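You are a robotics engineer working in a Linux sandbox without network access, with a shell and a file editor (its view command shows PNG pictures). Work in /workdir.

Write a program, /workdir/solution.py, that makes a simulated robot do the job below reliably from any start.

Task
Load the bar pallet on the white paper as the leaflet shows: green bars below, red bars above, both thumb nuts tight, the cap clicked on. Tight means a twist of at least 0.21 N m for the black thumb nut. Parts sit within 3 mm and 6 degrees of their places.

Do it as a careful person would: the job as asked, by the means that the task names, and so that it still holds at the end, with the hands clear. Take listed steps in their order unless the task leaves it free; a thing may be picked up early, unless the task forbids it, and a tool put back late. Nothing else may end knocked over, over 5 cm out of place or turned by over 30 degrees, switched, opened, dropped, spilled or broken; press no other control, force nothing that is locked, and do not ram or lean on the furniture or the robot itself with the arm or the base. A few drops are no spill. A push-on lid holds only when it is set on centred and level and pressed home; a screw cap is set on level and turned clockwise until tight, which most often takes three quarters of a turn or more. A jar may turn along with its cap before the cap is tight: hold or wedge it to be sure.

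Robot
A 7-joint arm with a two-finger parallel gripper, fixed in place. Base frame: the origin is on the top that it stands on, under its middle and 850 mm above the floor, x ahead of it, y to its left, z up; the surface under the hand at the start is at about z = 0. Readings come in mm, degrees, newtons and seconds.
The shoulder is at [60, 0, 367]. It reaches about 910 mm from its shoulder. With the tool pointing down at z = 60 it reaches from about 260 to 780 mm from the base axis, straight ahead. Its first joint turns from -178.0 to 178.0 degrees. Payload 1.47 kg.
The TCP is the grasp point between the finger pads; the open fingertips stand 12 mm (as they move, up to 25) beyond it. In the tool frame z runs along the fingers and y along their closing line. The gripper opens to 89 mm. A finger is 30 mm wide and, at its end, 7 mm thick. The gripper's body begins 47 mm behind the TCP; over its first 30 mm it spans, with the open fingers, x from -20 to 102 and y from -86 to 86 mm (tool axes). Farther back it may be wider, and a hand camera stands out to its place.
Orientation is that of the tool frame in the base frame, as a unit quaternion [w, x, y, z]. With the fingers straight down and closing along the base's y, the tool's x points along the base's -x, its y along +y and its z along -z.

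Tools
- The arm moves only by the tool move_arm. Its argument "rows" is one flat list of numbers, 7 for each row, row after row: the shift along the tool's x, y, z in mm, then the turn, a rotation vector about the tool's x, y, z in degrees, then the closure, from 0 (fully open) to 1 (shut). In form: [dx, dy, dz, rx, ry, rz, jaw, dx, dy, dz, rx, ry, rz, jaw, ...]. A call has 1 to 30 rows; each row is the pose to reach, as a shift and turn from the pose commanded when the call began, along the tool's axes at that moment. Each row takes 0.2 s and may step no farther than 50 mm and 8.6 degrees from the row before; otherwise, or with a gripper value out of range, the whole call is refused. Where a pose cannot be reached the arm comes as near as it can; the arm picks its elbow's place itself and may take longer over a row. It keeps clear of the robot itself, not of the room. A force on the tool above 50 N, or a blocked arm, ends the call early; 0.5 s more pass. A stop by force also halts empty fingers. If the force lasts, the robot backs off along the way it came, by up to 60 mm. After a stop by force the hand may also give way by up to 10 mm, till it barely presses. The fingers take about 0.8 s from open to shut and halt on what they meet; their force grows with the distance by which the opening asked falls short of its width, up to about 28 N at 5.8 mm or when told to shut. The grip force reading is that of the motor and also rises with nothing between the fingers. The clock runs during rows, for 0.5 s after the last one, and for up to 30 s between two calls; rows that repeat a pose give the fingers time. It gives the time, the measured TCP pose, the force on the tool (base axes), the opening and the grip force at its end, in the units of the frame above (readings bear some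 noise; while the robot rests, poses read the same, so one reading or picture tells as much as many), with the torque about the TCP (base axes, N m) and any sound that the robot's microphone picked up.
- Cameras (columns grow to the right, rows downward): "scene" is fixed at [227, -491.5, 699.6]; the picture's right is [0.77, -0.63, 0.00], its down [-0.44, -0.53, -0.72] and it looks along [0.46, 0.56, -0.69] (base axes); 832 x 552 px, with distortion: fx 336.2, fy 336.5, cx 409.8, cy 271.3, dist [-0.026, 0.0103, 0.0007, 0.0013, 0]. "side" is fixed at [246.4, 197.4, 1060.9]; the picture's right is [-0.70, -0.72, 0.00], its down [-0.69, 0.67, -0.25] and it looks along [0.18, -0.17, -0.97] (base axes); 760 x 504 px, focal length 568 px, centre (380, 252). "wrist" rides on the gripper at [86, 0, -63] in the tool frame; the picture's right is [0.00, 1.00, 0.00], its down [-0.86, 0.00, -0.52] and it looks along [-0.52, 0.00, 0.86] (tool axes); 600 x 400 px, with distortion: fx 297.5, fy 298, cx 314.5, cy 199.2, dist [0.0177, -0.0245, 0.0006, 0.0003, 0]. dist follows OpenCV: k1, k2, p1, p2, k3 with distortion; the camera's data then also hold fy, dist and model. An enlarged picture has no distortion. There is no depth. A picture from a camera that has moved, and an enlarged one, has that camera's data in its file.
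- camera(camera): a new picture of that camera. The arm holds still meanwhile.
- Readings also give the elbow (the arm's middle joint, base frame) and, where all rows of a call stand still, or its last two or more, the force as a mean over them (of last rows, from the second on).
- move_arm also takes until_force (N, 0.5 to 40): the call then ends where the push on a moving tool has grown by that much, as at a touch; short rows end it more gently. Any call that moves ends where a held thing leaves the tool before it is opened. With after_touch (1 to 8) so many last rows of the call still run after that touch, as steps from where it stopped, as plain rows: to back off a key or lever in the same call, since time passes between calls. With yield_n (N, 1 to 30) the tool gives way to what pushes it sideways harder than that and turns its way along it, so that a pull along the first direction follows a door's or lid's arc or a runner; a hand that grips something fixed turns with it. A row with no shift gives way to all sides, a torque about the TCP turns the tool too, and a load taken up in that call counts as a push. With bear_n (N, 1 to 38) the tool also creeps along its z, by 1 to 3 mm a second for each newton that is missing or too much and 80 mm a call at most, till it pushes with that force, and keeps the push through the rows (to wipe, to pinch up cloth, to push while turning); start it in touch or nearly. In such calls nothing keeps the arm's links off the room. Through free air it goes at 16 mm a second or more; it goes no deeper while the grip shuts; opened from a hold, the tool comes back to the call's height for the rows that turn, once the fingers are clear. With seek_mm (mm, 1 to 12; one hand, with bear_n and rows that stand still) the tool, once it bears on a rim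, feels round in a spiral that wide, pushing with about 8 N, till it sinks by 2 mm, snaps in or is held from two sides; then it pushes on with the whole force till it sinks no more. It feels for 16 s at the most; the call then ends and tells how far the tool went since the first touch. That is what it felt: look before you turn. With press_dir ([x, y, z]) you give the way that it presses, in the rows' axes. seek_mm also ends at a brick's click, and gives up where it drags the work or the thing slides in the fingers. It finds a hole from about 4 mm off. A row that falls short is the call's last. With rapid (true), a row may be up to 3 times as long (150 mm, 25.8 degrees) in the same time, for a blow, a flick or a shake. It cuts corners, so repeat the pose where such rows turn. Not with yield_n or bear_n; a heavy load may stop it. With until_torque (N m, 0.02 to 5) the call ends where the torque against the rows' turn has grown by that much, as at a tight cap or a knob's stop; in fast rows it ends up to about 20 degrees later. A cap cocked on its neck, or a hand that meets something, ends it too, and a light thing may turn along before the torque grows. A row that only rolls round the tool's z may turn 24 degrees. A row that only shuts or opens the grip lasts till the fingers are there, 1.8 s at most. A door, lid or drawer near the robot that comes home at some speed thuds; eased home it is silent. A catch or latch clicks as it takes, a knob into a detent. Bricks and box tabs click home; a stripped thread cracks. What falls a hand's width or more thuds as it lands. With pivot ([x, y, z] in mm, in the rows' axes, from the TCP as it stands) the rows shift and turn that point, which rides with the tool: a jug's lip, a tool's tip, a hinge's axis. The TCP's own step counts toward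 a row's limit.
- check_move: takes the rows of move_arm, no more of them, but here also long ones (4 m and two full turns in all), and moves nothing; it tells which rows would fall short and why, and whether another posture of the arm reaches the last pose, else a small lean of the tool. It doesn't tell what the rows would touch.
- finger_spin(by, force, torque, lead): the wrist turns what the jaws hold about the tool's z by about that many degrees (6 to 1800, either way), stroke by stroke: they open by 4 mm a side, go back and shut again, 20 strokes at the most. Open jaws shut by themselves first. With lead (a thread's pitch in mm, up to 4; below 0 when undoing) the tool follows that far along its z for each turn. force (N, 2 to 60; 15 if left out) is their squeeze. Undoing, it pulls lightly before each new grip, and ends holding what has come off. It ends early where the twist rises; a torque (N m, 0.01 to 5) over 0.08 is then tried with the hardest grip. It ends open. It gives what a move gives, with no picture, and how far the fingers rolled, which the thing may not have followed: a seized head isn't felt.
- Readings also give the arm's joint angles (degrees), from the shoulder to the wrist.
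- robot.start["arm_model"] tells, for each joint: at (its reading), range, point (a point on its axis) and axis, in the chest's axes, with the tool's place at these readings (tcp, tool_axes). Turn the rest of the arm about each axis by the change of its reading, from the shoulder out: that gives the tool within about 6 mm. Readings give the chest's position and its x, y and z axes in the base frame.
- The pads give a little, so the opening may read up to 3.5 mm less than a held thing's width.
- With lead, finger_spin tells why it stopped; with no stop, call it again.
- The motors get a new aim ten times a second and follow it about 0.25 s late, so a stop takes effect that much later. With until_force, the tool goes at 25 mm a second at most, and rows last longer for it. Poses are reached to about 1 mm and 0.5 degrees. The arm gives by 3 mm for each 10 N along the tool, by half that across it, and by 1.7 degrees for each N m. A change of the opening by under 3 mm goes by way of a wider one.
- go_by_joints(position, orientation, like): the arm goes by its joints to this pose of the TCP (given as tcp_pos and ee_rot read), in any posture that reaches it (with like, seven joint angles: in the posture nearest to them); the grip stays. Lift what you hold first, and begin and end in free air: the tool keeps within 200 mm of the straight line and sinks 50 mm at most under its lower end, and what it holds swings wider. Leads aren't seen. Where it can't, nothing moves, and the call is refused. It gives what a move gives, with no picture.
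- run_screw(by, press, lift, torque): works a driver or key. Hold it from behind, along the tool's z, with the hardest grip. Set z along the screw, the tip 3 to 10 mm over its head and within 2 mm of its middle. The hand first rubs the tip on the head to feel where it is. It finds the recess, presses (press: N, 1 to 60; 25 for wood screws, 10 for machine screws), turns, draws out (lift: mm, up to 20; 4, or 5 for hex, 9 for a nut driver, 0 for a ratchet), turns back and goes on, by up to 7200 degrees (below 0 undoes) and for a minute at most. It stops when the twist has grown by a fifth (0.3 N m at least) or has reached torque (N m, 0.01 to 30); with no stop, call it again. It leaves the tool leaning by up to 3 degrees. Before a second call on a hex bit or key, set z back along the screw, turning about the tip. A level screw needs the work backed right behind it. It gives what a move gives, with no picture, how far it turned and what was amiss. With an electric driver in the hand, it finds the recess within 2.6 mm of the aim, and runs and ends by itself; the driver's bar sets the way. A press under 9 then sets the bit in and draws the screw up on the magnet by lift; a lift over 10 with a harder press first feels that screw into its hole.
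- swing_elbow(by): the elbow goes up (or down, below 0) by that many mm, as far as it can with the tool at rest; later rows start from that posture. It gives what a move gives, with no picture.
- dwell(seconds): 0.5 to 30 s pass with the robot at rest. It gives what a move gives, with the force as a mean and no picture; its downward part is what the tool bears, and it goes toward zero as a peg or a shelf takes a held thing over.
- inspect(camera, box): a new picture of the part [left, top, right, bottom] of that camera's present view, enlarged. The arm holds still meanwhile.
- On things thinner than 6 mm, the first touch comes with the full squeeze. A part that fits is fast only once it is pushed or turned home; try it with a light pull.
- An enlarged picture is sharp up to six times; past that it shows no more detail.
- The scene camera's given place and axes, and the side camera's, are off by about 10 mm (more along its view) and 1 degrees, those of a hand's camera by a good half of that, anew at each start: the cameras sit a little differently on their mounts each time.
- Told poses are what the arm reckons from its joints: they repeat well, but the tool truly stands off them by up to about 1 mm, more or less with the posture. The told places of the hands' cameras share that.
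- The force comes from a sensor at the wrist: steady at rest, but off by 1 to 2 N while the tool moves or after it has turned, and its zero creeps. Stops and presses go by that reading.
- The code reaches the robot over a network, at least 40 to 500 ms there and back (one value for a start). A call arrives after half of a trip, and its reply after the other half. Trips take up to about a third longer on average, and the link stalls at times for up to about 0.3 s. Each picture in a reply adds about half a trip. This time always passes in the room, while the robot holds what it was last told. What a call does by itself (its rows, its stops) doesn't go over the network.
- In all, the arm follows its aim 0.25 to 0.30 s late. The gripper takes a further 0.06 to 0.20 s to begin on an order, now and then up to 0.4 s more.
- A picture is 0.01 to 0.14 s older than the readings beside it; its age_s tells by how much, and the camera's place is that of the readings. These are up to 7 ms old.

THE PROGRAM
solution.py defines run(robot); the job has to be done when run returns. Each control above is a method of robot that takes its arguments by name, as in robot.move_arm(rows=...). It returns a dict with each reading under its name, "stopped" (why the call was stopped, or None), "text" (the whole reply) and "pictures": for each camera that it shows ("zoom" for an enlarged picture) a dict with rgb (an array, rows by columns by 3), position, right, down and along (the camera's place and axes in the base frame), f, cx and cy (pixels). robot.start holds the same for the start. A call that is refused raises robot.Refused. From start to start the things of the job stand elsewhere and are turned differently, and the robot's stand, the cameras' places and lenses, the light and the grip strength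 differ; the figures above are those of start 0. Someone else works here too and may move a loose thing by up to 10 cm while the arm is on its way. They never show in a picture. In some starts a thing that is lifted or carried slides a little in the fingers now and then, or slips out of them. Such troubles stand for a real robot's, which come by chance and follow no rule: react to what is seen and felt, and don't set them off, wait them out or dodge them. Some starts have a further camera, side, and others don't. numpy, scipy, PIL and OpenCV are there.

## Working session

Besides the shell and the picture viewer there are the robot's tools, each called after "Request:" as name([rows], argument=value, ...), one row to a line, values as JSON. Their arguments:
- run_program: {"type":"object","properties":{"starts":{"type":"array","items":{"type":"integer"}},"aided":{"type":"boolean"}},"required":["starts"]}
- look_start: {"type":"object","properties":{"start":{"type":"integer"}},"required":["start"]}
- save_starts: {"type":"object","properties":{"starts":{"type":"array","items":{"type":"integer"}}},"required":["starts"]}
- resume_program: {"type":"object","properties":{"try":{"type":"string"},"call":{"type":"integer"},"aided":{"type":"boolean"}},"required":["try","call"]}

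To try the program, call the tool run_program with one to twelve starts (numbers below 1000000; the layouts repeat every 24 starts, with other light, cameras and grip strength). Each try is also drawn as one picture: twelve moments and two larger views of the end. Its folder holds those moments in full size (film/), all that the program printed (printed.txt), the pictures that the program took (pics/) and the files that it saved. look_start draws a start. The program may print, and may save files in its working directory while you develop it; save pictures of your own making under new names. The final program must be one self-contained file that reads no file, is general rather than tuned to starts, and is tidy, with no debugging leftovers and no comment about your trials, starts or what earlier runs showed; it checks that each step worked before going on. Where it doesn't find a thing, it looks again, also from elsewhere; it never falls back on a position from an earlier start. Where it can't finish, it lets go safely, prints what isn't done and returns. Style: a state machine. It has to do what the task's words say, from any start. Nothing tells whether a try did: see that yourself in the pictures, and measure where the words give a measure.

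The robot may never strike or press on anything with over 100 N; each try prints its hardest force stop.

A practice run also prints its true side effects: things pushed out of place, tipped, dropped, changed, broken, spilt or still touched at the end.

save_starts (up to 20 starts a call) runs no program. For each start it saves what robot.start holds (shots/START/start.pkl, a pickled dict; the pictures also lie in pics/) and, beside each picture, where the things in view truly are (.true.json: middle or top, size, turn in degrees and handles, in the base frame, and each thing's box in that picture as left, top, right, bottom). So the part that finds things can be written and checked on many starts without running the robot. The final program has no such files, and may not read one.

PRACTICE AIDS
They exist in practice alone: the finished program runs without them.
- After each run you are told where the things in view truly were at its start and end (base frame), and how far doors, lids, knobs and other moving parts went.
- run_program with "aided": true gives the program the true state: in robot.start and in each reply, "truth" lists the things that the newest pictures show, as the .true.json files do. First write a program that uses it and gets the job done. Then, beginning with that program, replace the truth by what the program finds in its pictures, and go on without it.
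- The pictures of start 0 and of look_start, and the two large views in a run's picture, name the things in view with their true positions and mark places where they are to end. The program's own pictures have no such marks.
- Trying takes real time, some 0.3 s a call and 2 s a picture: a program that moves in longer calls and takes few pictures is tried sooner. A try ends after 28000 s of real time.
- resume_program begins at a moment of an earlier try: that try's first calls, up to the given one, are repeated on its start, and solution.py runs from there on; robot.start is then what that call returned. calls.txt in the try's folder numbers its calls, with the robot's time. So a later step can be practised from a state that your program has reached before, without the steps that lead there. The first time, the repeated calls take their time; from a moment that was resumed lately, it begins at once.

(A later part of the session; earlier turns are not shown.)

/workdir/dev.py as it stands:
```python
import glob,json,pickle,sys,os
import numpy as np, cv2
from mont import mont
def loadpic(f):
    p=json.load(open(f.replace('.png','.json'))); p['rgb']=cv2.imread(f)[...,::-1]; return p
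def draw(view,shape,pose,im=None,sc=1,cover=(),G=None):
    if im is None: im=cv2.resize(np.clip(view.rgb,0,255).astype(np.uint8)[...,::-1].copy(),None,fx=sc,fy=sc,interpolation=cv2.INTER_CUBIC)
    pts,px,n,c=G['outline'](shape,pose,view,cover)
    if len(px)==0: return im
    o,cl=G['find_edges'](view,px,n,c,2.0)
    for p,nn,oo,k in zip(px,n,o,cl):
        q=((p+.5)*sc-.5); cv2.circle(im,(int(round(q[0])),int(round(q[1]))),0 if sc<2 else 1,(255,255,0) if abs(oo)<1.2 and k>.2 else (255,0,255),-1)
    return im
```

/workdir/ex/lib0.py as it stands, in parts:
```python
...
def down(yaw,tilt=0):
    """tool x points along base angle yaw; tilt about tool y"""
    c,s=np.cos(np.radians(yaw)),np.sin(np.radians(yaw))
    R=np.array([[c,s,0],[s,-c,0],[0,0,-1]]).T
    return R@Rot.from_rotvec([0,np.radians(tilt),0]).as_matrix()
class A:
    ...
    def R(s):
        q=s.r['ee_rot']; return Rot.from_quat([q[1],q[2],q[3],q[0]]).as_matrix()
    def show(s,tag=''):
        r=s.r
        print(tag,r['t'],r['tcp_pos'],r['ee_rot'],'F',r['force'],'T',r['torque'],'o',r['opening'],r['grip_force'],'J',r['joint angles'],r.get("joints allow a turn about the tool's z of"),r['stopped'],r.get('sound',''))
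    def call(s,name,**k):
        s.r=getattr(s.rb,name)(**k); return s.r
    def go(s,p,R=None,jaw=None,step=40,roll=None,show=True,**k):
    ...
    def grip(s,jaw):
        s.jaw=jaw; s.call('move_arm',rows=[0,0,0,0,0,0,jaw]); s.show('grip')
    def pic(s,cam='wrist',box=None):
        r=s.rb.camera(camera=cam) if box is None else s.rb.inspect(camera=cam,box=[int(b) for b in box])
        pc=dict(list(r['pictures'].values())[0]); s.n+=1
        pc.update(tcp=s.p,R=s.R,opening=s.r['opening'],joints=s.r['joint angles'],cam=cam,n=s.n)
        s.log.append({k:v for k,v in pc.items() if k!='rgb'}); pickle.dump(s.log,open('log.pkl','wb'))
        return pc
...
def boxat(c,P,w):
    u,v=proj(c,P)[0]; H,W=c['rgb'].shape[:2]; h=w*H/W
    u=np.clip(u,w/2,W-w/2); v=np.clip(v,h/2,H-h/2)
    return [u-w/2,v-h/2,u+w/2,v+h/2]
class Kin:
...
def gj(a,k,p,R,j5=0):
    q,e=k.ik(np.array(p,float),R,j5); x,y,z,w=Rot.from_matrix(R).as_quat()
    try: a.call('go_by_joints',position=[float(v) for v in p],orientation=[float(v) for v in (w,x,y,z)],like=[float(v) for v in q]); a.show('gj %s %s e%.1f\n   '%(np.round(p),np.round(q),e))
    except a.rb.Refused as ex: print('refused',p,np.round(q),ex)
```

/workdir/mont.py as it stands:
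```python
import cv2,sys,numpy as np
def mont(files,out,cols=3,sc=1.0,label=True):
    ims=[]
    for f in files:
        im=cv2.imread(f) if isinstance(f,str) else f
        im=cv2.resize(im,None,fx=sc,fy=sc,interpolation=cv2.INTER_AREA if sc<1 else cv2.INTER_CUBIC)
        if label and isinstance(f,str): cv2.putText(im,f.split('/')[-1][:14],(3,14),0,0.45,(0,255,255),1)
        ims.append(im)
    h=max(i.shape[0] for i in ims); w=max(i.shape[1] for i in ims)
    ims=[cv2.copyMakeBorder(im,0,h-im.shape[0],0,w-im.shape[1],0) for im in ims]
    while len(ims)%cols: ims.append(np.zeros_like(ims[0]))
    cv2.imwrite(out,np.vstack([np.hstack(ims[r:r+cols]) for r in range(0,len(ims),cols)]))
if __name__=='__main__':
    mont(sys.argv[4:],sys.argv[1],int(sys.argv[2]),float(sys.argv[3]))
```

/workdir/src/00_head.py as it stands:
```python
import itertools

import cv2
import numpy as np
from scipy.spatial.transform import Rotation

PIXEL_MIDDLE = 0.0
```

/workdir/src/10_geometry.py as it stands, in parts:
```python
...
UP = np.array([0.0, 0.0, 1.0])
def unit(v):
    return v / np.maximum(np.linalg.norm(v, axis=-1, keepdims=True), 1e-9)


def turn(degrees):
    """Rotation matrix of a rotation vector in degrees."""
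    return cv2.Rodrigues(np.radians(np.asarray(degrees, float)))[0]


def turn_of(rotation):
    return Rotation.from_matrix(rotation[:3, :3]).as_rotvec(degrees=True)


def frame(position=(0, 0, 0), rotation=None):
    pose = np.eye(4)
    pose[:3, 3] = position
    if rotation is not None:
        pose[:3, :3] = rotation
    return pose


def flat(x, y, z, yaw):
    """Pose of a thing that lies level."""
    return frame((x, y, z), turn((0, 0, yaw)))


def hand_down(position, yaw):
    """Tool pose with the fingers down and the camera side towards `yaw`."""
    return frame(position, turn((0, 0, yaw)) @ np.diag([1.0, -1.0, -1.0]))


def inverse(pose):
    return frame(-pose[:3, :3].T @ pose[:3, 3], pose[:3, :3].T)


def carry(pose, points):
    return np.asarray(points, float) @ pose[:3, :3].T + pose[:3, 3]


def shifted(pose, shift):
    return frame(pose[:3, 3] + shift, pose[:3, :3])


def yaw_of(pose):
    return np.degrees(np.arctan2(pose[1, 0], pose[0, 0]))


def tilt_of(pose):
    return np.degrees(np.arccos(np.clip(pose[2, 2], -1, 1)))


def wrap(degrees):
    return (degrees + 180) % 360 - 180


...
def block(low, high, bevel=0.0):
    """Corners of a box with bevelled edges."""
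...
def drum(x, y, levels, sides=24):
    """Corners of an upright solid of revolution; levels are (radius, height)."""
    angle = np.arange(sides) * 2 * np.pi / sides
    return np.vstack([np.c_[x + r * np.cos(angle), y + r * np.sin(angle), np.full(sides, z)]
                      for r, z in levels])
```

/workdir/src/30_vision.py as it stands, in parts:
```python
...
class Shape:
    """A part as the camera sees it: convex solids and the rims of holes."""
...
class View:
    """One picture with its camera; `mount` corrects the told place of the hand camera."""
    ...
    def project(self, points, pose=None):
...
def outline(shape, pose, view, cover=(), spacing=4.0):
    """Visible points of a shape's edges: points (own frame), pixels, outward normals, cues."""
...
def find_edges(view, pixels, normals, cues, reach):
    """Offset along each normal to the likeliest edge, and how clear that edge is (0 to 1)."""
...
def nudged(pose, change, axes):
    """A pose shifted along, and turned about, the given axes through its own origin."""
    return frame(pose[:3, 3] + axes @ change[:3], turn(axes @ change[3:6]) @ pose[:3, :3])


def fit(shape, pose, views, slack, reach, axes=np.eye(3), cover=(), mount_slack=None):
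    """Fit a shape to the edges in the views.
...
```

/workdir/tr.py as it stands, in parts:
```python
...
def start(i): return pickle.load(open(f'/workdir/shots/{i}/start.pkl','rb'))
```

View /workdir/tmp/a.png

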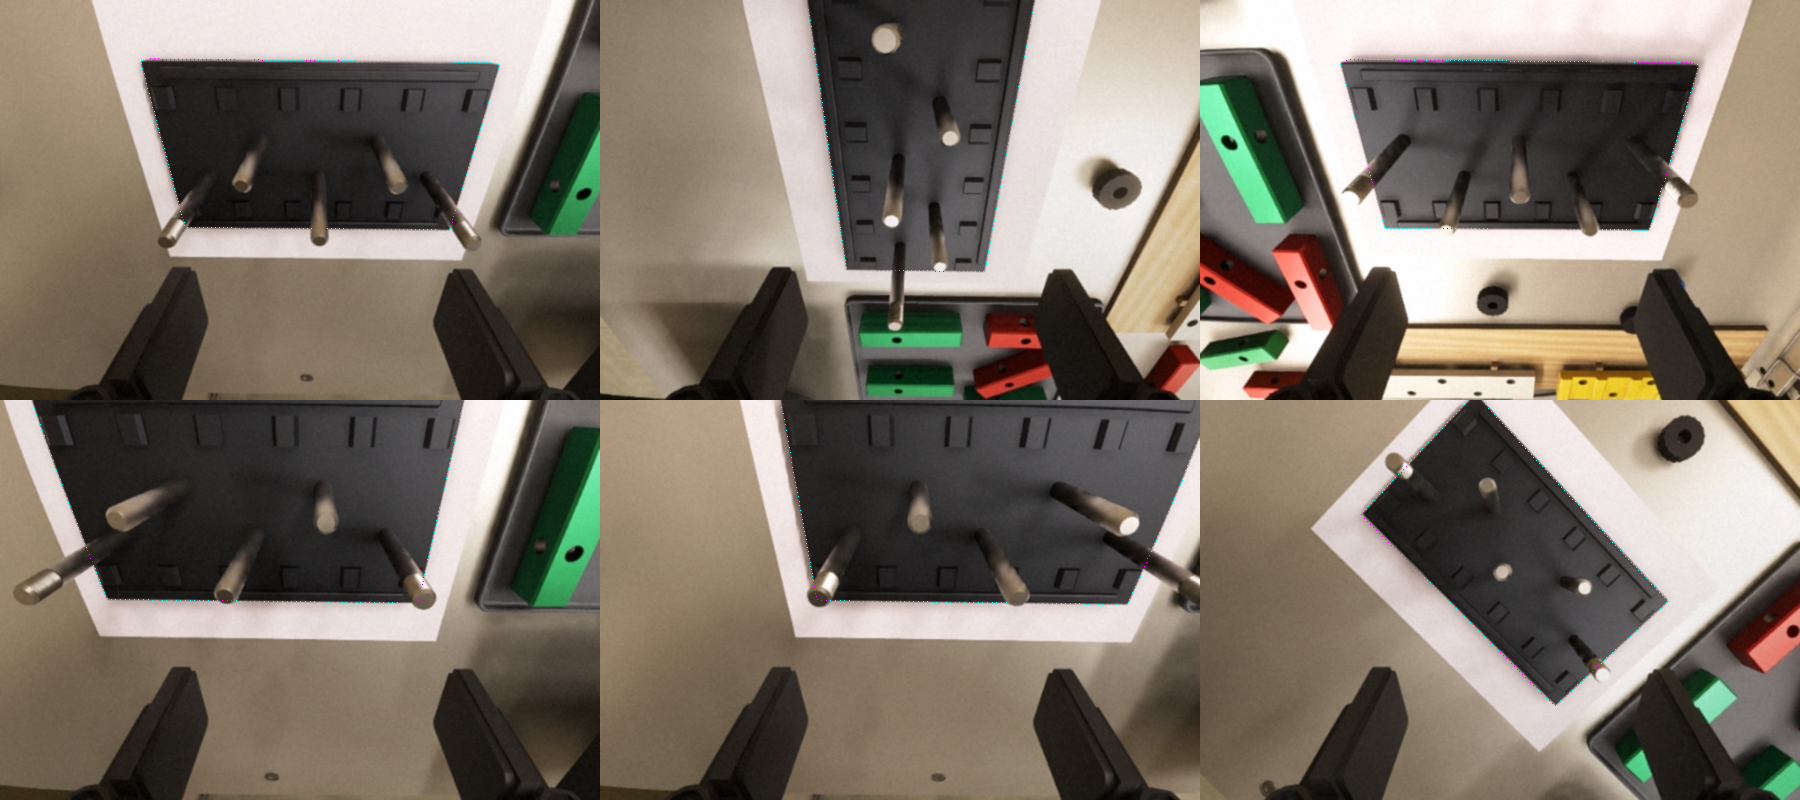

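```bash
cd /workdir; cat > ex/geo.py <<'E'
import sys; sys.path.insert(0,'/workdir')
from dev import *
from scipy.optimize import least_squares
for f in ('00_head','10_geometry','30_vision'): exec(open(f'/workdir/src/{f}.py').read())
def sdist(poly,pts):
    a=poly; b=np.roll(poly,-1,0); d=b-a; L=(d*d).sum(1)+1e-12
    w=pts[:,None]-a[None]; t=np.clip((w*d).sum(2)/L,0,1)
    D=np.linalg.norm(w-t[...,None]*d,axis=2).min(1)
    cr=d[None,:,0]*w[...,1]-d[None,:,1]*w[...,0]
    ins=(cr>=0).all(1)|(cr<=0).all(1)
    return np.where(ins,-D,D)
def polys(shape,pose,v):
    out=[]
    for c,_ in shape.solids:
        px=v.project(carry(pose,c)); out.append(px[cv2.convexHull(px.astype(np.float32),returnPoints=False).ravel()])
    for m,n,r in shape.rims:
        a=unit(np.cross(n,(0.6,0.7,0.3))); b=np.cross(a,n); an=np.arange(64)[:,None]*2*np.pi/64
        out.append(v.project(carry(pose,m+r*(np.cos(an)*a+np.sin(an)*b))))
    return out
def geofit(make,g0,pose,views,slack,per=(.4,.4,.4,.05,.05,.05),spans=(8,4,2,2),cover=lambda g,P:(),verbose=True):
    names=list(g0); x=np.r_[list(g0.values()),np.zeros(6+6*len(views))]; n=len(names); x0=x.copy()
    sp=np.r_[np.full(n,5.),np.maximum(slack,1e-3),np.tile(per,len(views))]
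    PO=lambda x,i:nudged(pose,x[n:n+6]+x[n+6+6*i:n+12+6*i],np.eye(3))
    for span in spans:
        sh=make(dict(zip(names,x))); T=[]
        for i,v in enumerate(views):
            subs=[Shape([s]) for s in sh.solids]+[Shape([],[r]) for r in sh.rims]
            for k,s in enumerate(subs):
                try: pts,px,no,cu=outline(s,PO(x,i),v,cover(dict(zip(names,x)),PO(x,i)),3)
                except ValueError: continue
                if len(px)<4: continue
                o,c=find_edges(v,px,no,cu,float(span)); m=c>.25
                if m.sum()>3: T.append((i,k,(px+no*o[:,None])[m],c[m]))
        def res(x):
            sh=make(dict(zip(names,x))); pl=[polys(sh,PO(x,i),v) for i,v in enumerate(views)]
            r=np.concatenate([sdist(pl[i][k],p)*np.sqrt(c) for i,k,p,c in T]); s=span/5
            return np.r_[np.sign(r)*s*np.sqrt(np.log1p((r/s)**2))/.5,(x-x0)/sp]
        S=least_squares(res,x,diff_step=None,x_scale=sp,max_nfev=8,jac=lambda x:(lambda r0:np.stack([(res(x+e*1e-2)-r0)/1e-2 for e in np.eye(len(x))],1))(res(x))); x=S.x
    g=dict(zip(names,x.round(2))); P=nudged(pose,x[n:n+6],np.eye(3))
    if verbose: print({k:float(v) for k,v in g.items()},P[:3,3].round(2),round(yaw_of(P),2),round(tilt_of(P),2),'rms',np.sqrt(np.mean(S.fun**2)).round(2)/2)
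    return g,[PO(x,i) for i in range(len(views))]
E
cat > ex/m2.py <<'E'
exec(open('ex/geo.py').read())
d='runs/006_start4/pics/'
mount=frame([-3.15,-1.82,-1.9],turn([-0.094,0.245,-0.56]))
V=lambda n:View(loadpic(glob.glob(d+'%03d_*.png'%n)[0]),mount)
def pal(g):
    s=[(block((-113,-65,0),(113,65,g['t']),abs(g['b'])),'dark')]
    for k in range(5):
        h=[g['h0'],g['h1'],g['h2'],g['h1'],g['h0']][k]
        s.append((drum((k-2)*g['p'],g['s']*(-1)**k,[(g['r'],h-30),(g['r'],h-g['cz']),(g['r']-g['cr'],h)]),'any'))
    return Shape(s)
vs=[V(n) for n in (6,9,13,17,20,24)]
g,Ps=geofit(pal,dict(t=10,b=.8,h0=92,h1=79,h2=88,p=41,s=14,r=5,cz=2,cr=1.5),flat(217.1,452.6,0,89.94),vs,[2,2,2,.3,.3,1])
ims=[draw(v,pal(g),P,G=globals()) for v,P in zip(vs,Ps)][:3]
def strap(g): return Shape([(block((-110,-25,0),(110,25,8),abs(g['b'])),'any')],[(np.array([(k-2)*g['p'],g['s']*(-1)**k,8]),UP,g['r']) for k in range(5)])
vs=[V(n) for n in (27,31,34)]
g,Ps=geofit(strap,dict(b=.5,p=41,s=14,r=5.5),flat(513,365,16,90),vs,[2,2,2,.3,.3,1])
ims+=[draw(v,strap(g),P,G=globals()) for v,P in zip(vs,Ps)][:1]
def bar(g): return Shape([(block((-52.5,-12.5,0),(52.5,12.5,25),abs(g['b'])),'red')],[(np.array([g['s'],0,25]),UP,g['r'])])
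vs=[V(n) for n in (47,51)]
g,Ps=geofit(bar,dict(b=.8,s=14,r=5.5),flat(346,260,4,179),vs,[2,2,2,.3,.3,1])
ims+=[draw(v,bar(g),P,G=globals()) for v,P in zip(vs,Ps)]
def nut(g): return Shape([(drum(0,0,[(g['R'],0),(g['R'],16)]),'dark')],[(np.array([0,0,16.]),UP,g['r'])])
vs=[V(n) for n in (40,44)]
g,Ps=geofit(nut,dict(R=15.5,r=5),flat(403,580,0,0),vs,[2,2,2,.3,.3,0])
ims+=[draw(v,nut(g),P,G=globals()) for v,P in zip(vs,Ps)][:1]
def cap(g): return Shape([(drum(0,0,[(g['R'],0),(g['R'],18-g['b']),(g['R']-g['b'],18)]),'blue')])
vs=[V(n) for n in (39,43,44)]
g,Ps=geofit(cap,dict(R=10,b=1),flat(347,602,0,0),vs,[2,2,2,.3,.3,0])
ims+=[draw(v,cap(g),P,G=globals()) for v,P in zip(vs,Ps)][2:]
mont(ims,'tmp/a.png',4,.8)
E
time python3 ex/m2.py
```

```text
{'t': 11.04, 'b': 1.59, 'h0': 90.46, 'h1': 78.08, 'h2': 88.01, 'p': 41.07, 's': 14.02, 'r': 5.06, 'cz': 1.74, 'cr': 1.1} [ 2.1726e+02  4.5236e+02 -1.3000e-01] 89.95 0.07 rms 0.255
{'b': 3.78, 'p': 40.09, 's': 13.68, 'r': 5.39} [512.9  366.19  18.18] 89.93 0.17 rms 0.265
{'b': 1.59, 's': 14.02, 'r': 5.38} [345.48 260.26   2.65] 178.96 0.15 rms 0.13
{'R': 15.55, 'r': 5.24} [ 4.0245e+02  5.8076e+02 -1.1000e-01] -0.0 0.43 rms 0.4
{'R': 9.86, 'b': 1.65} [ 3.4717e+02  6.0304e+02 -1.5000e-01] -0.0 0.14 rms 0.17
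real	0m15.977s
user	0m21.652s
sys	0m0.158s
```

View /workdir/tmp/a.png

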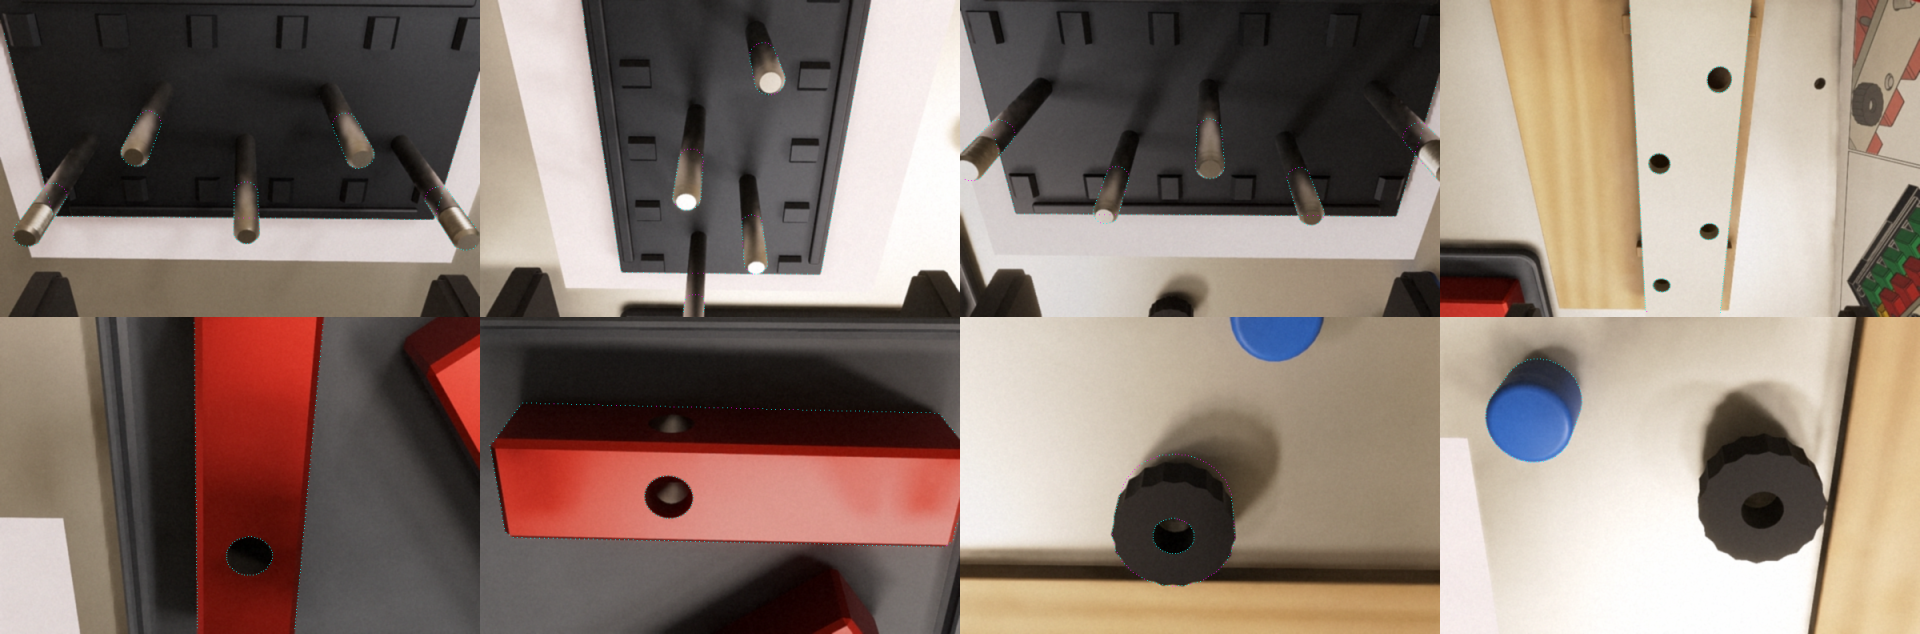

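```bash
cd /workdir
cat > src/20_parts.py <<'E'
# ---------------------------------------------------------------- the parts and the hand

FULL_OPENING = 88.8
PINS = [(41.0 * (k - 2), 14.0 * (-1) ** k, top) for k, top in enumerate((91.5, 78.5, 88.0, 78.5, 91.5))]
BAR_HOLE = 14.0


def tip_reach(opening):
    """How far the fingertips stand beyond the TCP."""
    return np.sqrt(55.0 ** 2 - (opening / 2 - 9) ** 2) - 30.0


def finger_solids(opening):
    """Both fingers with their links, in the tool frame."""
    tip, inner = tip_reach(opening), opening / 2
    blade = np.vstack([block((-15, inner, tip - 1), (15, inner + 7, tip)),
                       block((-16, inner, tip - 39), (16, inner + 11, tip - 38))])
    link = np.vstack([block((-16, inner + 2, tip - 38), (16, inner + 15, tip - 33)),
                      block((-16, inner + 2, tip - 66), (16, inner + 33, tip - 55))])
    return [solid * (1, side, 1) for solid in (blade, link) for side in (1, -1)]


def bar_shape(colour):
    rims = [(np.array([BAR_HOLE, 0, 0]) + 12.5 * n, n, 5.4) for n in np.array([UP, -UP, (0, 1, 0), (0, -1, 0)])]
    return Shape([(block((-52.5, -12.5, -12.5), (52.5, 12.5, 12.5), 1.5), colour)], rims)


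def pallet_shape(level=0):
    solids = [(block((-113, -65, 0), (113, 65, 11), 1.5), "dark")]
    solids += [(drum(x, y, [(5, max(top - 25, level)), (5, top - 2), (3.7, top)]), "any") for x, y, top in PINS if top > level + 4]
    return Shape(solids)
E
cat > ex/e3.py <<'E'
MOUNT=frame([-3.15,-1.82,-1.9],turn([-0.094,0.245,-0.56]))
def T(a): return frame(a.p,a.R)
def view(a,box=None):
    c=a.pic('wrist',box); return View(c,MOUNT,T(a),a.r['opening'])
def still(a,n=1): a.call('move_arm',rows=[0,0,0,0,0,0,a.jaw]*n)
def jaw(w): return 1-w/88.8
def settle(a,P):
    for i in range(4):
        a.go(P[:3,3],P[:3,:3],step=20,show=False); e=a.p-P[:3,3]; print('  settle',e.round(2),turn_of(a.R@P[:3,:3].T).round(2))
        if np.linalg.norm(e)<.25: break
def run(robot):
    a=A(robot); k=Kin(robot.start); sc=robot.start['pictures']['scene']
    a.pic('scene',boxat(sc,[380,590,8],100))
    gj(a,k,[350,200,300],down(0))
    pal=flat(217.2,452.4,0,90)
    gj(a,k,[230,260,110],down(0))
    for i in range(3): still(a); a.show('still')
    v=view(a)
    best=max((fit(bar_shape('green'),flat(214,260,16.5,y),[v],[3,3,2,.5,.5,3],5) for y in (1,181)),key=lambda t:t[1])
    B=best[0]; print('bar',B[:3,3],yaw_of(B),best[1])
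    H=carry(B,[14,0,12.5]); yaw=wrap(yaw_of(B)); yaw=yaw if abs(yaw)<90 else wrap(yaw+180)
    a.grip(jaw(36))
    G=hand_down(H+[0,0,tip_reach(25)-12],yaw)
    settle(a,shifted(G,[0,0,25])); v=view(a)
    B,q=fit(bar_shape('green'),B,[v],[3,3,2,.5,.5,3],3); print('bar',B[:3,3],yaw_of(B),q)
    a.go(G[:3,3],G[:3,:3],until_force=6); print(a.r['text'])
    a.grip(1); print(a.r['text']); v=view(a)
    inh=inverse(T(a))@B; print(inh.round(2))
    a.go(a.p+[0,0,110]); still(a,2); a.show('lifted')
    v=view(a); B,q=fit(bar_shape('green'),T(a)@inh,[v],[3,.7,3,.7,5,.7],4,axes=a.R); inh=inverse(T(a))@B; print(q,inh[:3,3].round(2),turn_of(inh@turn4((180,0,0))).round(2))
    kk=0
    goal=pal@flat(PINS[kk][0],0,PINS[kk][2]+12.5+6,90)
    Gt=goal@inverse(inh)
    gj(a,k,Gt[:3,3]+[0,0,15],Gt[:3,:3]); 
    for it in range(2):
        settle(a,Gt); still(a); v=view(a)
        B,q=fit(bar_shape('green'),T(a)@inh,[v],[3,.7,3,.7,5,.7],4,axes=a.R); inh=inverse(T(a))@B; print(q,inh[:3,3].round(2),turn_of(inh@turn4((180,0,0))).round(2))
        pal,q=fit(pallet_shape(),pal,[v],[2,2,1,.2,.2,1],4,cover=[carry(B,bar_shape('green').solids[0][0])]); print('pal',q,pal[:3,3].round(2),turn_of(pal).round(2))
        goal=pal@flat(PINS[kk][0],0,PINS[kk][2]+12.5+6,90); Gt=goal@inverse(inh)
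    vz=view(a,[150,130,450,330]); B,q=fit(bar_shape('green'),B,[vz],[3,.7,3,.7,5,.7],2,axes=a.R); i2=inverse(T(a))@B; print('zoom',q,i2[:3,3].round(2),turn_of(i2@turn4((180,0,0))).round(2))
    settle(a,Gt)
    for dz in (10,10,20,30,10,10):
        Gt=shifted(Gt,[0,0,-dz]); a.go(Gt[:3,3],Gt[:3,:3],step=5,until_force=5)
        if a.r['stopped']: break
    print(a.r['text']); print('bar z',(T(a)@inh)[2,3]-12.5)
    a.pic('scene',boxat(sc,a.p,200)); v=view(a)
    a.grip(jaw(32)); a.go(a.p+[0,0,90]); v=view(a)
def turn4(d): return frame((0,0,0),turn(d))
E
cat src/00_head.py src/10_geometry.py src/20_parts.py src/30_vision.py ex/lib0.py ex/e3.py > solution.py
```

```text
(no output)
```

Request:
run_program(starts=[4])

```text
start 4: the program ran to its end; ended at 43 s after 45 calls; force stops 0; side effects: none; picture: runs/007_start4/film.png
truly, at the start (base frame, mm): green anodised bar middle [214.0, 260.0, 17.0], turned -89.0 degrees; green anodised bar middle [262.0, 56.0, 17.0], turned -94.0 degrees; green anodised bar middle [214.0, 160.0, 17.0], turned -90.0 degrees; green anodised bar middle [462.0, 130.0, 13.0], turned -163.0 degrees; green anodised bar middle [338.0, 114.0, 17.0], turned -90.0 degrees; red anodised bar middle [346.0, 260.0, 17.0], turned -91.0 degrees; red anodised bar middle [537.0, 159.0, 13.0], turned 1.0 degrees; red anodised bar middle [341.0, 185.0, 17.0], turned -54.0 degrees; red anodised bar middle [221.0, -34.0, 13.0], turned -179.0 degrees; red anodised bar middle [440.0, -42.0, 13.0], turned 124.0 degrees; yellow divider middle [513.0, 615.0, 22.0], turned -90.0 degrees; white strap middle [513.0, 365.0, 20.0], turned -90.0 degrees; black thumb nut middle [374.0, 428.0, 8.0], turned -121.0 degrees; black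 thumb nut middle [403.0, 580.0, 8.0], turned -131.0 degrees; blue cap middle [347.0, 602.0, 9.0], turned -20.0 degrees; network lead middle [420.0, -174.0, 37.0]
truly, at the end (base frame, mm): green anodised bar middle [218.0, 370.0, 25.0], turned -90.0 degrees; green anodised bar middle [262.0, 56.0, 17.0], turned -94.0 degrees; green anodised bar middle [214.0, 160.0, 17.0], turned -90.0 degrees; green anodised bar middle [462.0, 130.0, 13.0], turned -163.0 degrees; green anodised bar middle [338.0, 114.0, 17.0], turned -90.0 degrees; red anodised bar middle [346.0, 260.0, 17.0], turned -91.0 degrees; red anodised bar middle [537.0, 159.0, 13.0], turned 1.0 degrees; red anodised bar middle [341.0, 185.0, 17.0], turned -54.0 degrees; red anodised bar middle [221.0, -34.0, 13.0], turned -179.0 degrees; red anodised bar middle [440.0, -42.0, 13.0], turned 124.0 degrees; yellow divider middle [513.0, 615.0, 22.0], turned -90.0 degrees; white strap middle [513.0, 365.0, 20.0], turned -90.0 degrees; black thumb nut middle [374.0, 428.0, 8.0], turned -121.0 degrees; black thumb nut middle [403.0, 580.0, 8.0], turned -131.0 degrees; blue cap middle [347.0, 602.0, 9.0], turned -20.0 degrees; bar pallet middle [218.0, 452.0, 46.0], turned -90.0 degrees
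1] [ 0.25  0.18 -0.36]
  settle [ 0.94 -0.12 -0.19] [-0.1  -0.05  0.33]
0.9923076923076923 [13.69 -0.39 25.67] [-1.4000e-01  4.4000e-01  1.7996e+02]
pal 0.9147540983606557 [ 2.1684e+02  4.5284e+02 -2.6000e-01] [-0.000e+00 -2.000e-02  8.998e+01]
  settle [-0.15  0.78  0.43] [0.05 0.1  0.18]
  settle [-0.25 -0.02  0.43] [-0.29 -0.24 -0.4 ]
  settle [-0.25 -0.12 -0.67] [-0.06  0.22  0.18]
  settle [-0.15 -0.32  0.03] [ 0.28 -0.13  0.18]
1.0 [13.56 -0.28 26.25] [ -0.44   0.57 179.89]
pal 0.8964401294498382 [216.98 452.79  -0.72] [-1.000e-02 -3.000e-02  8.993e+01]
zoom 1.0 [13.28 -0.05 26.26] [ -0.19   0.45 179.82]
  settle [-0.13 -0.06 -0.24] [-0.03 -0.15 -0.17]
  settle [-0.13  0.04  0.26] [-0.49  0.19 -0.17]
  settle [0.37 0.54 0.16] [0.31 0.3  0.29]
  settle [ 0.37 -1.26 -0.74] [-0.03 -0.15 -0.28]
go [203.1 370.4 125.4] 37.2 [202.9, 371.0, 125.4] [-0.002, 1.0, -0.003, 0.003] F [-0.3, -0.9, -1.7] T [-0.12, 0.02, 0.0] o 24.8 27.7 J [71.0, 9.8, -2.0, 144.5, 0.2, 25.4, 69.3] [110.0, -290.0] None 
go [203.1 370.4 115.4] 38.3 [202.5, 370.5, 115.4] [-0.005, 1.0, 0.001, 0.005] F [0.4, -0.2, -1.6] T [-0.04, 0.06, 0.01] o 24.8 27.9 J [71.0, 11.4, -1.8, 145.0, 0.0, 22.8, 69.1] [150.0, -290.0] None 
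go [203.1 370.4  95.4] 39.5 [203.1, 370.7, 112.9] [-0.005, 1.0, 0.001, 0.005] F [0.0, -0.4, 0.0] T [-0.02, 0.02, 0.0] o 24.8 28.6 J [70.8, 11.9, -1.8, 144.9, 0.0, 22.4, 69.0] [150.0, -290.0] stopped in row 3: the force on the tool changed by as much as was asked; the commanded pose now lies on the row's line, as far along as the tool got 
t: 39.5
tcp_pos: [203.1, 370.7, 112.9]
ee_rot: [-0.005, 1.0, 0.001, 0.005]
force: [0.0, -0.4, 0.0]
torque: [-0.02, 0.02, 0.0]
opening: 24.8
grip_force: 28.6
joint angles: [70.8, 11.9, -1.8, 144.9, 0.0, 22.4, 69.0]
elbow: [98.1, 105.0, 643.0]
joints allow a turn about the tool's z of: [150.0, -290.0]
chest position: [0.0, -0.2, 367.2]
chest axes: [[1.0, 0.0, 0.0], [0.0, 1.0, 0.0], [0.0, 0.0, 1.0]]
stopped in row 3: the force on the tool changed by as much as was asked; the commanded pose now lies on the row's line, as far along as the tool got
bar z 74.28798710773087
grip 41.2 [203.1, 370.8, 112.9] [-0.002, 1.0, 0.001, 0.003] F [-0.1, 0.0, -0.3] T [0.01, -0.01, 0.0] o 32.4 0.0 J [70.6, 12.0, -1.6, 144.5, 0.4, 23.1, 68.6] [150.0, -290.0] None 
go [203.1 370.8 202.9] 42.5 [203.1, 369.8, 203.1] [-0.003, 1.0, 0.001, 0.003] F [-0.2, -0.2, -0.2] T [0.05, -0.04, -0.01] o 32.4 0.1 J [69.9, -2.6, -1.0, 142.6, -0.4, 39.6, 69.1] [100.0, -240.0] None
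```

```bash
cd /workdir; d=$(ls -d runs/* | tail -1); echo $d; grep -v '^chest\|^elbow\|^joint\|^ee_rot\|^torque' $d/printed.txt | sed 's/ J \[[^]]*\]//' | cut -c1-200 | head -c 5500; ls $d/pics/*.png | xargs -n1 basename | tr '\n' ' '
```

```text
runs/007_start4
gj [350 200 300] [ 35. -21.   0. 143.  -0.  59.  35.] e0.0
    4.7 [349.7, 200.0, 300.1] [0.0, 1.0, 0.0, -0.001] F [3.1, 0.5, 1.2] T [-0.07, 0.49, 0.01] o 88.8 0.0 None None 
gj [230 260 110] [ 57.   1.   0. 161.   0.  18.  57.] e0.0
    6.4 [229.6, 260.2, 109.9] [0.001, 1.0, 0.001, -0.002] F [3.3, 0.1, 1.2] T [-0.01, 0.5, 0.01] o 88.8 0.1 None None 
still 7.3 [229.9, 260.2, 110.1] [0.0, 1.0, 0.0, -0.002] F [3.3, 0.2, 0.9] T [-0.01, 0.5, 0.01] o 88.8 0.0 [120.0, -230.0] None 
still 8.2 [230.0, 260.3, 110.1] [0.0, 1.0, 0.0, -0.002] F [3.5, 0.1, 1.0] T [-0.01, 0.54, 0.01] o 88.8 0.1 [120.0, -230.0] None 
still 9.1 [229.9, 260.3, 110.1] [0.0, 1.0, 0.0, -0.002] F [3.5, 0.2, 0.9] T [-0.03, 0.54, 0.01] o 88.8 0.1 [120.0, -230.0] None 
bar [213.53077192 260.40497951  15.16067444] -179.10987927373117 0.9914529914529915
grip 10.9 [229.9, 260.2, 110.0] [0.0, 1.0, 0.0, -0.002] F [3.3, 0.4, 1.0] T [-0.05, 0.5, 0.01] o 35.6 0.0 [120.0, -230.0] None 
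  settle [ 0.3  -0.59 -0.72] [ 0.12 -0.23 -0.32]
  settle [-0.    1.31  0.68] [-0.23  0.11  0.37]
  settle [-0.   -0.59  0.28] [ 0.23 -0.23 -0.32]
  settle [ 0.2  -0.59 -1.02] [-0.23  0.11  0.37]
bar [213.14036179 260.32378973  15.0434286 ] -179.05571545506183 0.9939393939393939
go [199.5 260.2  40.5] 16.9 [199.1, 260.5, 41.2] [-0.001, 1.0, 0.006, 0.001] F [0.1, 0.1, -0.2] T [-0.01, 0.03, 0.0] o 35.6 0.0 [160.0, -290.0] None 
t: 16.9
tcp_pos: [199.1, 260.5, 41.2]
force: [0.1, 0.1, -0.2]
opening: 35.6
grip_force: 0.0
grip 18.2 [199.4, 260.1, 41.1] [-0.002, 1.0, 0.006, 0.002] F [-0.1, -0.3, 0.4] T [-0.02, -0.01, 0.01] o 24.8 28.0 [160.0, -290.0] None 
t: 18.2
tcp_pos: [199.4, 260.1, 41.1]
force: [-0.1, -0.3, 0.4]
mean force: [0.01, -0.15, 0.32]
opening: 24.8
grip_force: 28.0
[[-1.    0.    0.   13.64]
 [ 0.    1.   -0.    0.04]
 [-0.   -0.   -1.   26.11]
 [ 0.    0.    0.    1.  ]]
go [199.4 260.1 151.1] 19.8 [199.4, 260.8, 151.0] [-0.001, 1.0, 0.006, 0.001] F [0.0, 0.1, -1.5] T [-0.02, 0.03, 0.0] o 24.8 28.0 [120.0, -280.0] None 
lifted 21.0 [199.5, 260.9, 151.0] [-0.001, 1.0, 0.006, 0.002] F [-0.2, 0.1, -1.3] T [-0.02, 0.0, -0.01] o 24.8 28.2 [120.0, -280.0] None 
0.9844961240310077 [13.41 -0.26 26.06] [-4.600e-01  1.500e-01  1.799e+02]
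gj [204. 370. 151.] [ 69.   5.  -0. 144.  -0.  30.  69.] e0.0
    22.5 [203.6, 371.3, 150.6] [-0.001, 1.0, 0.0, 0.0] F [0.1, 0.6, -1.0] T [-0.08, 0.05, -0.01] o 24.8 27.9 None None 
  settle [ 0.14 -1.52  0.21] [ 0.02 -0.28 -0.36]
  settle [ 0.14  0.68 -0.29] [-0.1  -0.16  0.33]
  settle [-0.76 -0.62  0.31] [ 0.25  0.18 -0.36]
  settle [ 0.94 -0.12 -0.19] [-0.1  -0.05  0.33]
0.9923076923076923 [13.69 -0.39 25.67] [-1.4000e-01  4.4000e-01  1.7996e+02]
pal 0.9147540983606557 [ 2.1684e+02  4.5284e+02 -2.6000e-01] [-0.000e+00 -2.000e-02  8.998e+01]
  settle [-0.15  0.78  0.43] [0.05 0.1  0.18]
  settle [-0.25 -0.02  0.43] [-0.29 -0.24 -0.4 ]
  settle [-0.25 -0.12 -0.67] [-0.06  0.22  0.18]
  settle [-0.15 -0.32  0.03] [ 0.28 -0.13  0.18]
1.0 [13.56 -0.28 26.25] [ -0.44   0.57 179.89]
pal 0.8964401294498382 [216.98 452.79  -0.72] [-1.000e-02 -3.000e-02  8.993e+01]
zoom 1.0 [13.28 -0.05 26.26] [ -0.19   0.45 179.82]
  settle [-0.13 -0.06 -0.24] [-0.03 -0.15 -0.17]
  settle [-0.13  0.04  0.26] [-0.49  0.19 -0.17]
  settle [0.37 0.54 0.16] [0.31 0.3  0.29]
  settle [ 0.37 -1.26 -0.74] [-0.03 -0.15 -0.28]
go [203.1 370.4 125.4] 37.2 [202.9, 371.0, 125.4] [-0.002, 1.0, -0.003, 0.003] F [-0.3, -0.9, -1.7] T [-0.12, 0.02, 0.0] o 24.8 27.7 [110.0, -290.0] None 
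go [203.1 370.4 115.4] 38.3 [202.5, 370.5, 115.4] [-0.005, 1.0, 0.001, 0.005] F [0.4, -0.2, -1.6] T [-0.04, 0.06, 0.01] o 24.8 27.9 [150.0, -290.0] None 
go [203.1 370.4  95.4] 39.5 [203.1, 370.7, 112.9] [-0.005, 1.0, 0.001, 0.005] F [0.0, -0.4, 0.0] T [-0.02, 0.02, 0.0] o 24.8 28.6 [150.0, -290.0] stopped in row 3: the force on the tool changed by as 
t: 39.5
tcp_pos: [203.1, 370.7, 112.9]
force: [0.0, -0.4, 0.0]
opening: 24.8
grip_force: 28.6
stopped in row 3: the force on the tool changed by as much as was asked; the commanded pose now lies on the row's line, as far along as the tool got
bar z 74.28798710773087
grip 41.2 [203.1, 370.8, 112.9] [-0.002, 1.0, 0.001, 0.003] F [-0.1, 0.0, -0.3] T [0.01, -0.01, 0.0] o 32.4 0.0 [150.0, -290.0] None 
go [203.1 370.8 202.9] 42.5 [203.1, 369.8, 203.1] [-0.003, 1.0, 0.001, 0.003] F [-0.2, -0.2, -0.2] T [0.05, -0.04, -0.01] o 32.4 0.1 [100.0, -240.0] None 
000_scene.png 000_side.png 000_wrist.png 001_zoom.png 008_wrist.png 015_wrist.png 019_wrist.png 022_wrist.png 030_wrist.png 037_wrist.png 038_zoom.png 048_zoom.png 049_wrist.png 052_wrist.png 
```

```bash
cd /workdir
cat > ex/e4.py <<'E'
def run(robot):
    a=A(robot); k=Kin(robot.start)
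    aim=hand_down([260,420,160],0)
    gj(a,k,[350,200,300],down(0)); gj(a,k,aim[:3,3],aim[:3,:3])
    def err(tag): print('%-22s'%tag,'t%.1f'%a.r['t'],(a.p-aim[:3,3]).round(1),turn_of(a.R@aim[:3,:3].T).round(1),a.r['force'])
    def mv(d,n=1,hold=0,**kw):
        nonlocal aim
        dl=aim[:3,:3].T@np.array(d,float)
        a.call('move_arm',rows=[float(x) for i in list(range(1,n+1))+[n]*hold for x in [*(dl*i/n),0,0,0,0]],**kw); aim=shifted(aim,d); err('%s n%d h%d %s'%(d,n,hold,'U' if kw else ''))
    err('gj'); mv([0,0,0]); mv([0,0,0])
    for d in ([1,0,0],[1,0,0],[-1,0,0],[0,1,0],[0,-.5,0],[0,0,-5],[0,0,5],[10,0,0],[0,10,0]):
        mv(d); mv([0,0,0],1)
    for d in ([1,0,0],[-1,0,0],[0,1,0],[0,0,-5],[10,0,0],[0,-10,0]):
        mv(d,1,3)
    for d in ([0,0,-20],[0,0,20]):
        mv(d,10,0,until_force=10); a.call('dwell',seconds=1); err('dwell')
E
cat src/00_head.py src/10_geometry.py ex/lib0.py ex/e4.py > solution.py; d=runs/007_start4/pics;  python3 mont.py tmp/a.png 3 0.9 $d/001_zoom.png $d/015_wrist.png $d/037_wrist.png $d/038_zoom.png $d/048_zoom.png $d/052_wrist.png
```

```text
(no output)
```

Request:
run_program(starts=[4])

```text
start 4: the program ran to its end; ended at 42 s after 32 calls; force stops 0; side effects: none; picture: runs/008_start4/film.png
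truly, at the start (base frame, mm): green anodised bar middle [214.0, 260.0, 17.0], turned -89.0 degrees; green anodised bar middle [262.0, 56.0, 17.0], turned -94.0 degrees; green anodised bar middle [214.0, 160.0, 17.0], turned -90.0 degrees; green anodised bar middle [462.0, 130.0, 13.0], turned -163.0 degrees; green anodised bar middle [338.0, 114.0, 17.0], turned -90.0 degrees; red anodised bar middle [346.0, 260.0, 17.0], turned -91.0 degrees; red anodised bar middle [537.0, 159.0, 13.0], turned 1.0 degrees; red anodised bar middle [341.0, 185.0, 17.0], turned -54.0 degrees; red anodised bar middle [221.0, -34.0, 13.0], turned -179.0 degrees; red anodised bar middle [440.0, -42.0, 13.0], turned 124.0 degrees; yellow divider middle [513.0, 615.0, 22.0], turned -90.0 degrees; white strap middle [513.0, 365.0, 20.0], turned -90.0 degrees; black thumb nut middle [374.0, 428.0, 8.0], turned -121.0 degrees; black thumb nut middle [403.0, 580.0, 8.0], turned -131.0 degrees; blue cap middle [347.0, 602.0, 9.0], turned -20.0 degrees; network lead middle [420.0, -174.0, 37.0]
truly, at the end (base frame, mm): green anodised bar middle [214.0, 260.0, 17.0], turned -89.0 degrees; green anodised bar middle [262.0, 56.0, 17.0], turned -94.0 degrees; green anodised bar middle [214.0, 160.0, 17.0], turned -90.0 degrees; green anodised bar middle [462.0, 130.0, 13.0], turned -163.0 degrees; green anodised bar middle [338.0, 114.0, 17.0], turned -90.0 degrees; red anodised bar middle [346.0, 260.0, 17.0], turned -91.0 degrees; red anodised bar middle [537.0, 159.0, 13.0], turned 1.0 degrees; red anodised bar middle [341.0, 185.0, 17.0], turned -54.0 degrees; red anodised bar middle [221.0, -34.0, 13.0], turned -179.0 degrees; red anodised bar middle [440.0, -42.0, 13.0], turned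 124.0 degrees; yellow divider middle [513.0, 615.0, 22.0], turned -90.0 degrees; white strap middle [513.0, 365.0, 20.0], turned -90.0 degrees; black thumb nut middle [374.0, 428.0, 8.0], turned -121.0 degrees; black thumb nut middle [403.0, 580.0, 8.0], turned -131.0 degrees; blue cap middle [347.0, 602.0, 9.0], turned -20.0 degrees; bar pallet middle [218.0, 452.0, 46.0], turned -90.0 degrees
8 0.0 J [63.1, 14.5, 1.5, 129.4, -0.8, 36.0, 65.1] None None 
gj                     t6.2 [-0.2  0.1  0. ] [ 0.  -0.1  0.1] [3.5, 0.4, 1.2]
[0, 0, 0] n1 h0        t7.1 [-0.1 -0.1 -0.1] [ 0.1 -0.1  0.1] [3.3, 0.2, 0.9]
[0, 0, 0] n1 h0        t8.0 [-0.1  0.   0. ] [ 0.1 -0.1  0.1] [3.2, 0.2, 1.0]
[1, 0, 0] n1 h0        t8.9 [ 0.3 -0.1  0. ] [ 0.1 -0.1  0.1] [3.5, 0.0, 0.9]
[0, 0, 0] n1 h0        t9.8 [0.2 0.  0. ] [ 0.1 -0.1  0.1] [3.3, 0.0, 0.9]
[1, 0, 0] n1 h0        t10.8 [ 0.1 -0.5 -0.2] [ 0.1 -0.1  0.1] [3.2, 0.3, 0.9]
[0, 0, 0] n1 h0        t11.7 [ 0.  -0.5 -0.1] [ 0.1 -0.1  0.1] [3.2, 0.4, 0.9]
[-1, 0, 0] n1 h0       t12.6 [0.1 0.4 0. ] [ 0.1 -0.1  0.1] [3.3, 0.4, 1.1]
[0, 0, 0] n1 h0        t13.5 [0.2 0.3 0. ] [ 0.1 -0.1  0.1] [3.4, 0.4, 1.0]
[0, 1, 0] n1 h0        t14.4 [-0.3  0.5  0. ] [ 0.1 -0.1  0.1] [3.2, 0.2, 1.1]
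[0, 0, 0] n1 h0        t15.3 [-0.2  0.4 -0.1] [ 0.1 -0.1  0.1] [3.3, 0.1, 0.9]
[0, -0.5, 0] n1 h0     t16.2 [ 0.2 -0.5 -0.3] [ 0.1 -0.1  0.1] [3.6, 0.5, 1.0]
[0, 0, 0] n1 h0        t17.1 [ 0.1 -0.4 -0.3] [ 0.1 -0.1  0.1] [3.5, 0.4, 0.8]
[0, 0, -5] n1 h0       t18.1 [ 0.1 -0.1  0.5] [ 0.1 -0.1  0.1] [3.4, 0.1, 0.7]
[0, 0, 0] n1 h0        t19.0 [ 0.1 -0.1  0.5] [ 0.1 -0.1  0.1] [3.6, 0.2, 0.6]
[0, 0, 5] n1 h0        t19.9 [ 0.1 -0.4 -0.6] [ 0.1 -0.1  0.1] [3.4, 0.1, 0.9]
[0, 0, 0] n1 h0        t20.8 [ 0.1 -0.3 -0.6] [ 0.1 -0.1  0.1] [3.6, 0.1, 0.8]
[10, 0, 0] n1 h0       t21.7 [-0.2  0.1 -0.3] [ 0.1 -0.1  0.1] [3.2, 0.4, 0.8]
[0, 0, 0] n1 h0        t22.6 [ 0.3 -0.1 -0.1] [ 0.1 -0.1  0.1] [3.3, 0.4, 0.9]
[0, 10, 0] n1 h0       t23.5 [-0.3 -0.1 -0.4] [ 0.1 -0.1  0.1] [3.2, 0.0, 0.6]
[0, 0, 0] n1 h0        t24.4 [-0.1 -0.2  0. ] [ 0.1 -0.1  0.1] [3.5, 0.0, 0.7]
[1, 0, 0] n1 h3        t25.9 [ 0.4 -0.1 -0.3] [ 0.1 -0.1  0.1] [3.3, -0.1, 0.6]
[-1, 0, 0] n1 h3       t27.5 [ 0.  -0.5 -0.1] [ 0.1 -0.1  0.1] [3.5, 0.1, 0.8]
[0, 1, 0] n1 h3        t29.0 [-0.2  0.3 -0.2] [ 0.1 -0.1  0.1] [3.3, 0.2, 0.8]
[0, 0, -5] n1 h3       t30.5 [-0.2  0.4  0.4] [ 0.1 -0.1  0.1] [3.4, 0.0, 1.0]
[10, 0, 0] n1 h3       t32.0 [0.  0.1 0. ] [ 0.1 -0.1  0.1] [3.2, 0.4, 1.0]
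[0, -10, 0] n1 h3      t33.5 [-0.2 -0.5  0.1] [ 0.1 -0.1  0.1] [3.2, 0.5, 0.6]
[0, 0, -20] n10 h0 U   t36.2 [-0.5 -0.2 -0.4] [ 0.1 -0.1  0.1] [0.1, -0.5, 0.5]
dwell                  t37.9 [-0.4  0.  -0.1] [ 0.1 -0.1  0.1] [-0.2, -0.4, 0.2]
[0, 0, 20] n10 h0 U    t40.6 [-0.1  0.1  0.1] [ 0.1 -0.1  0.1] [0.3, 0.1, -0.3]
dwell                  t42.2 [-0.1  0.1  0. ] [ 0.1 -0.1  0.1] [0.2, 0.0, -0.2]
```

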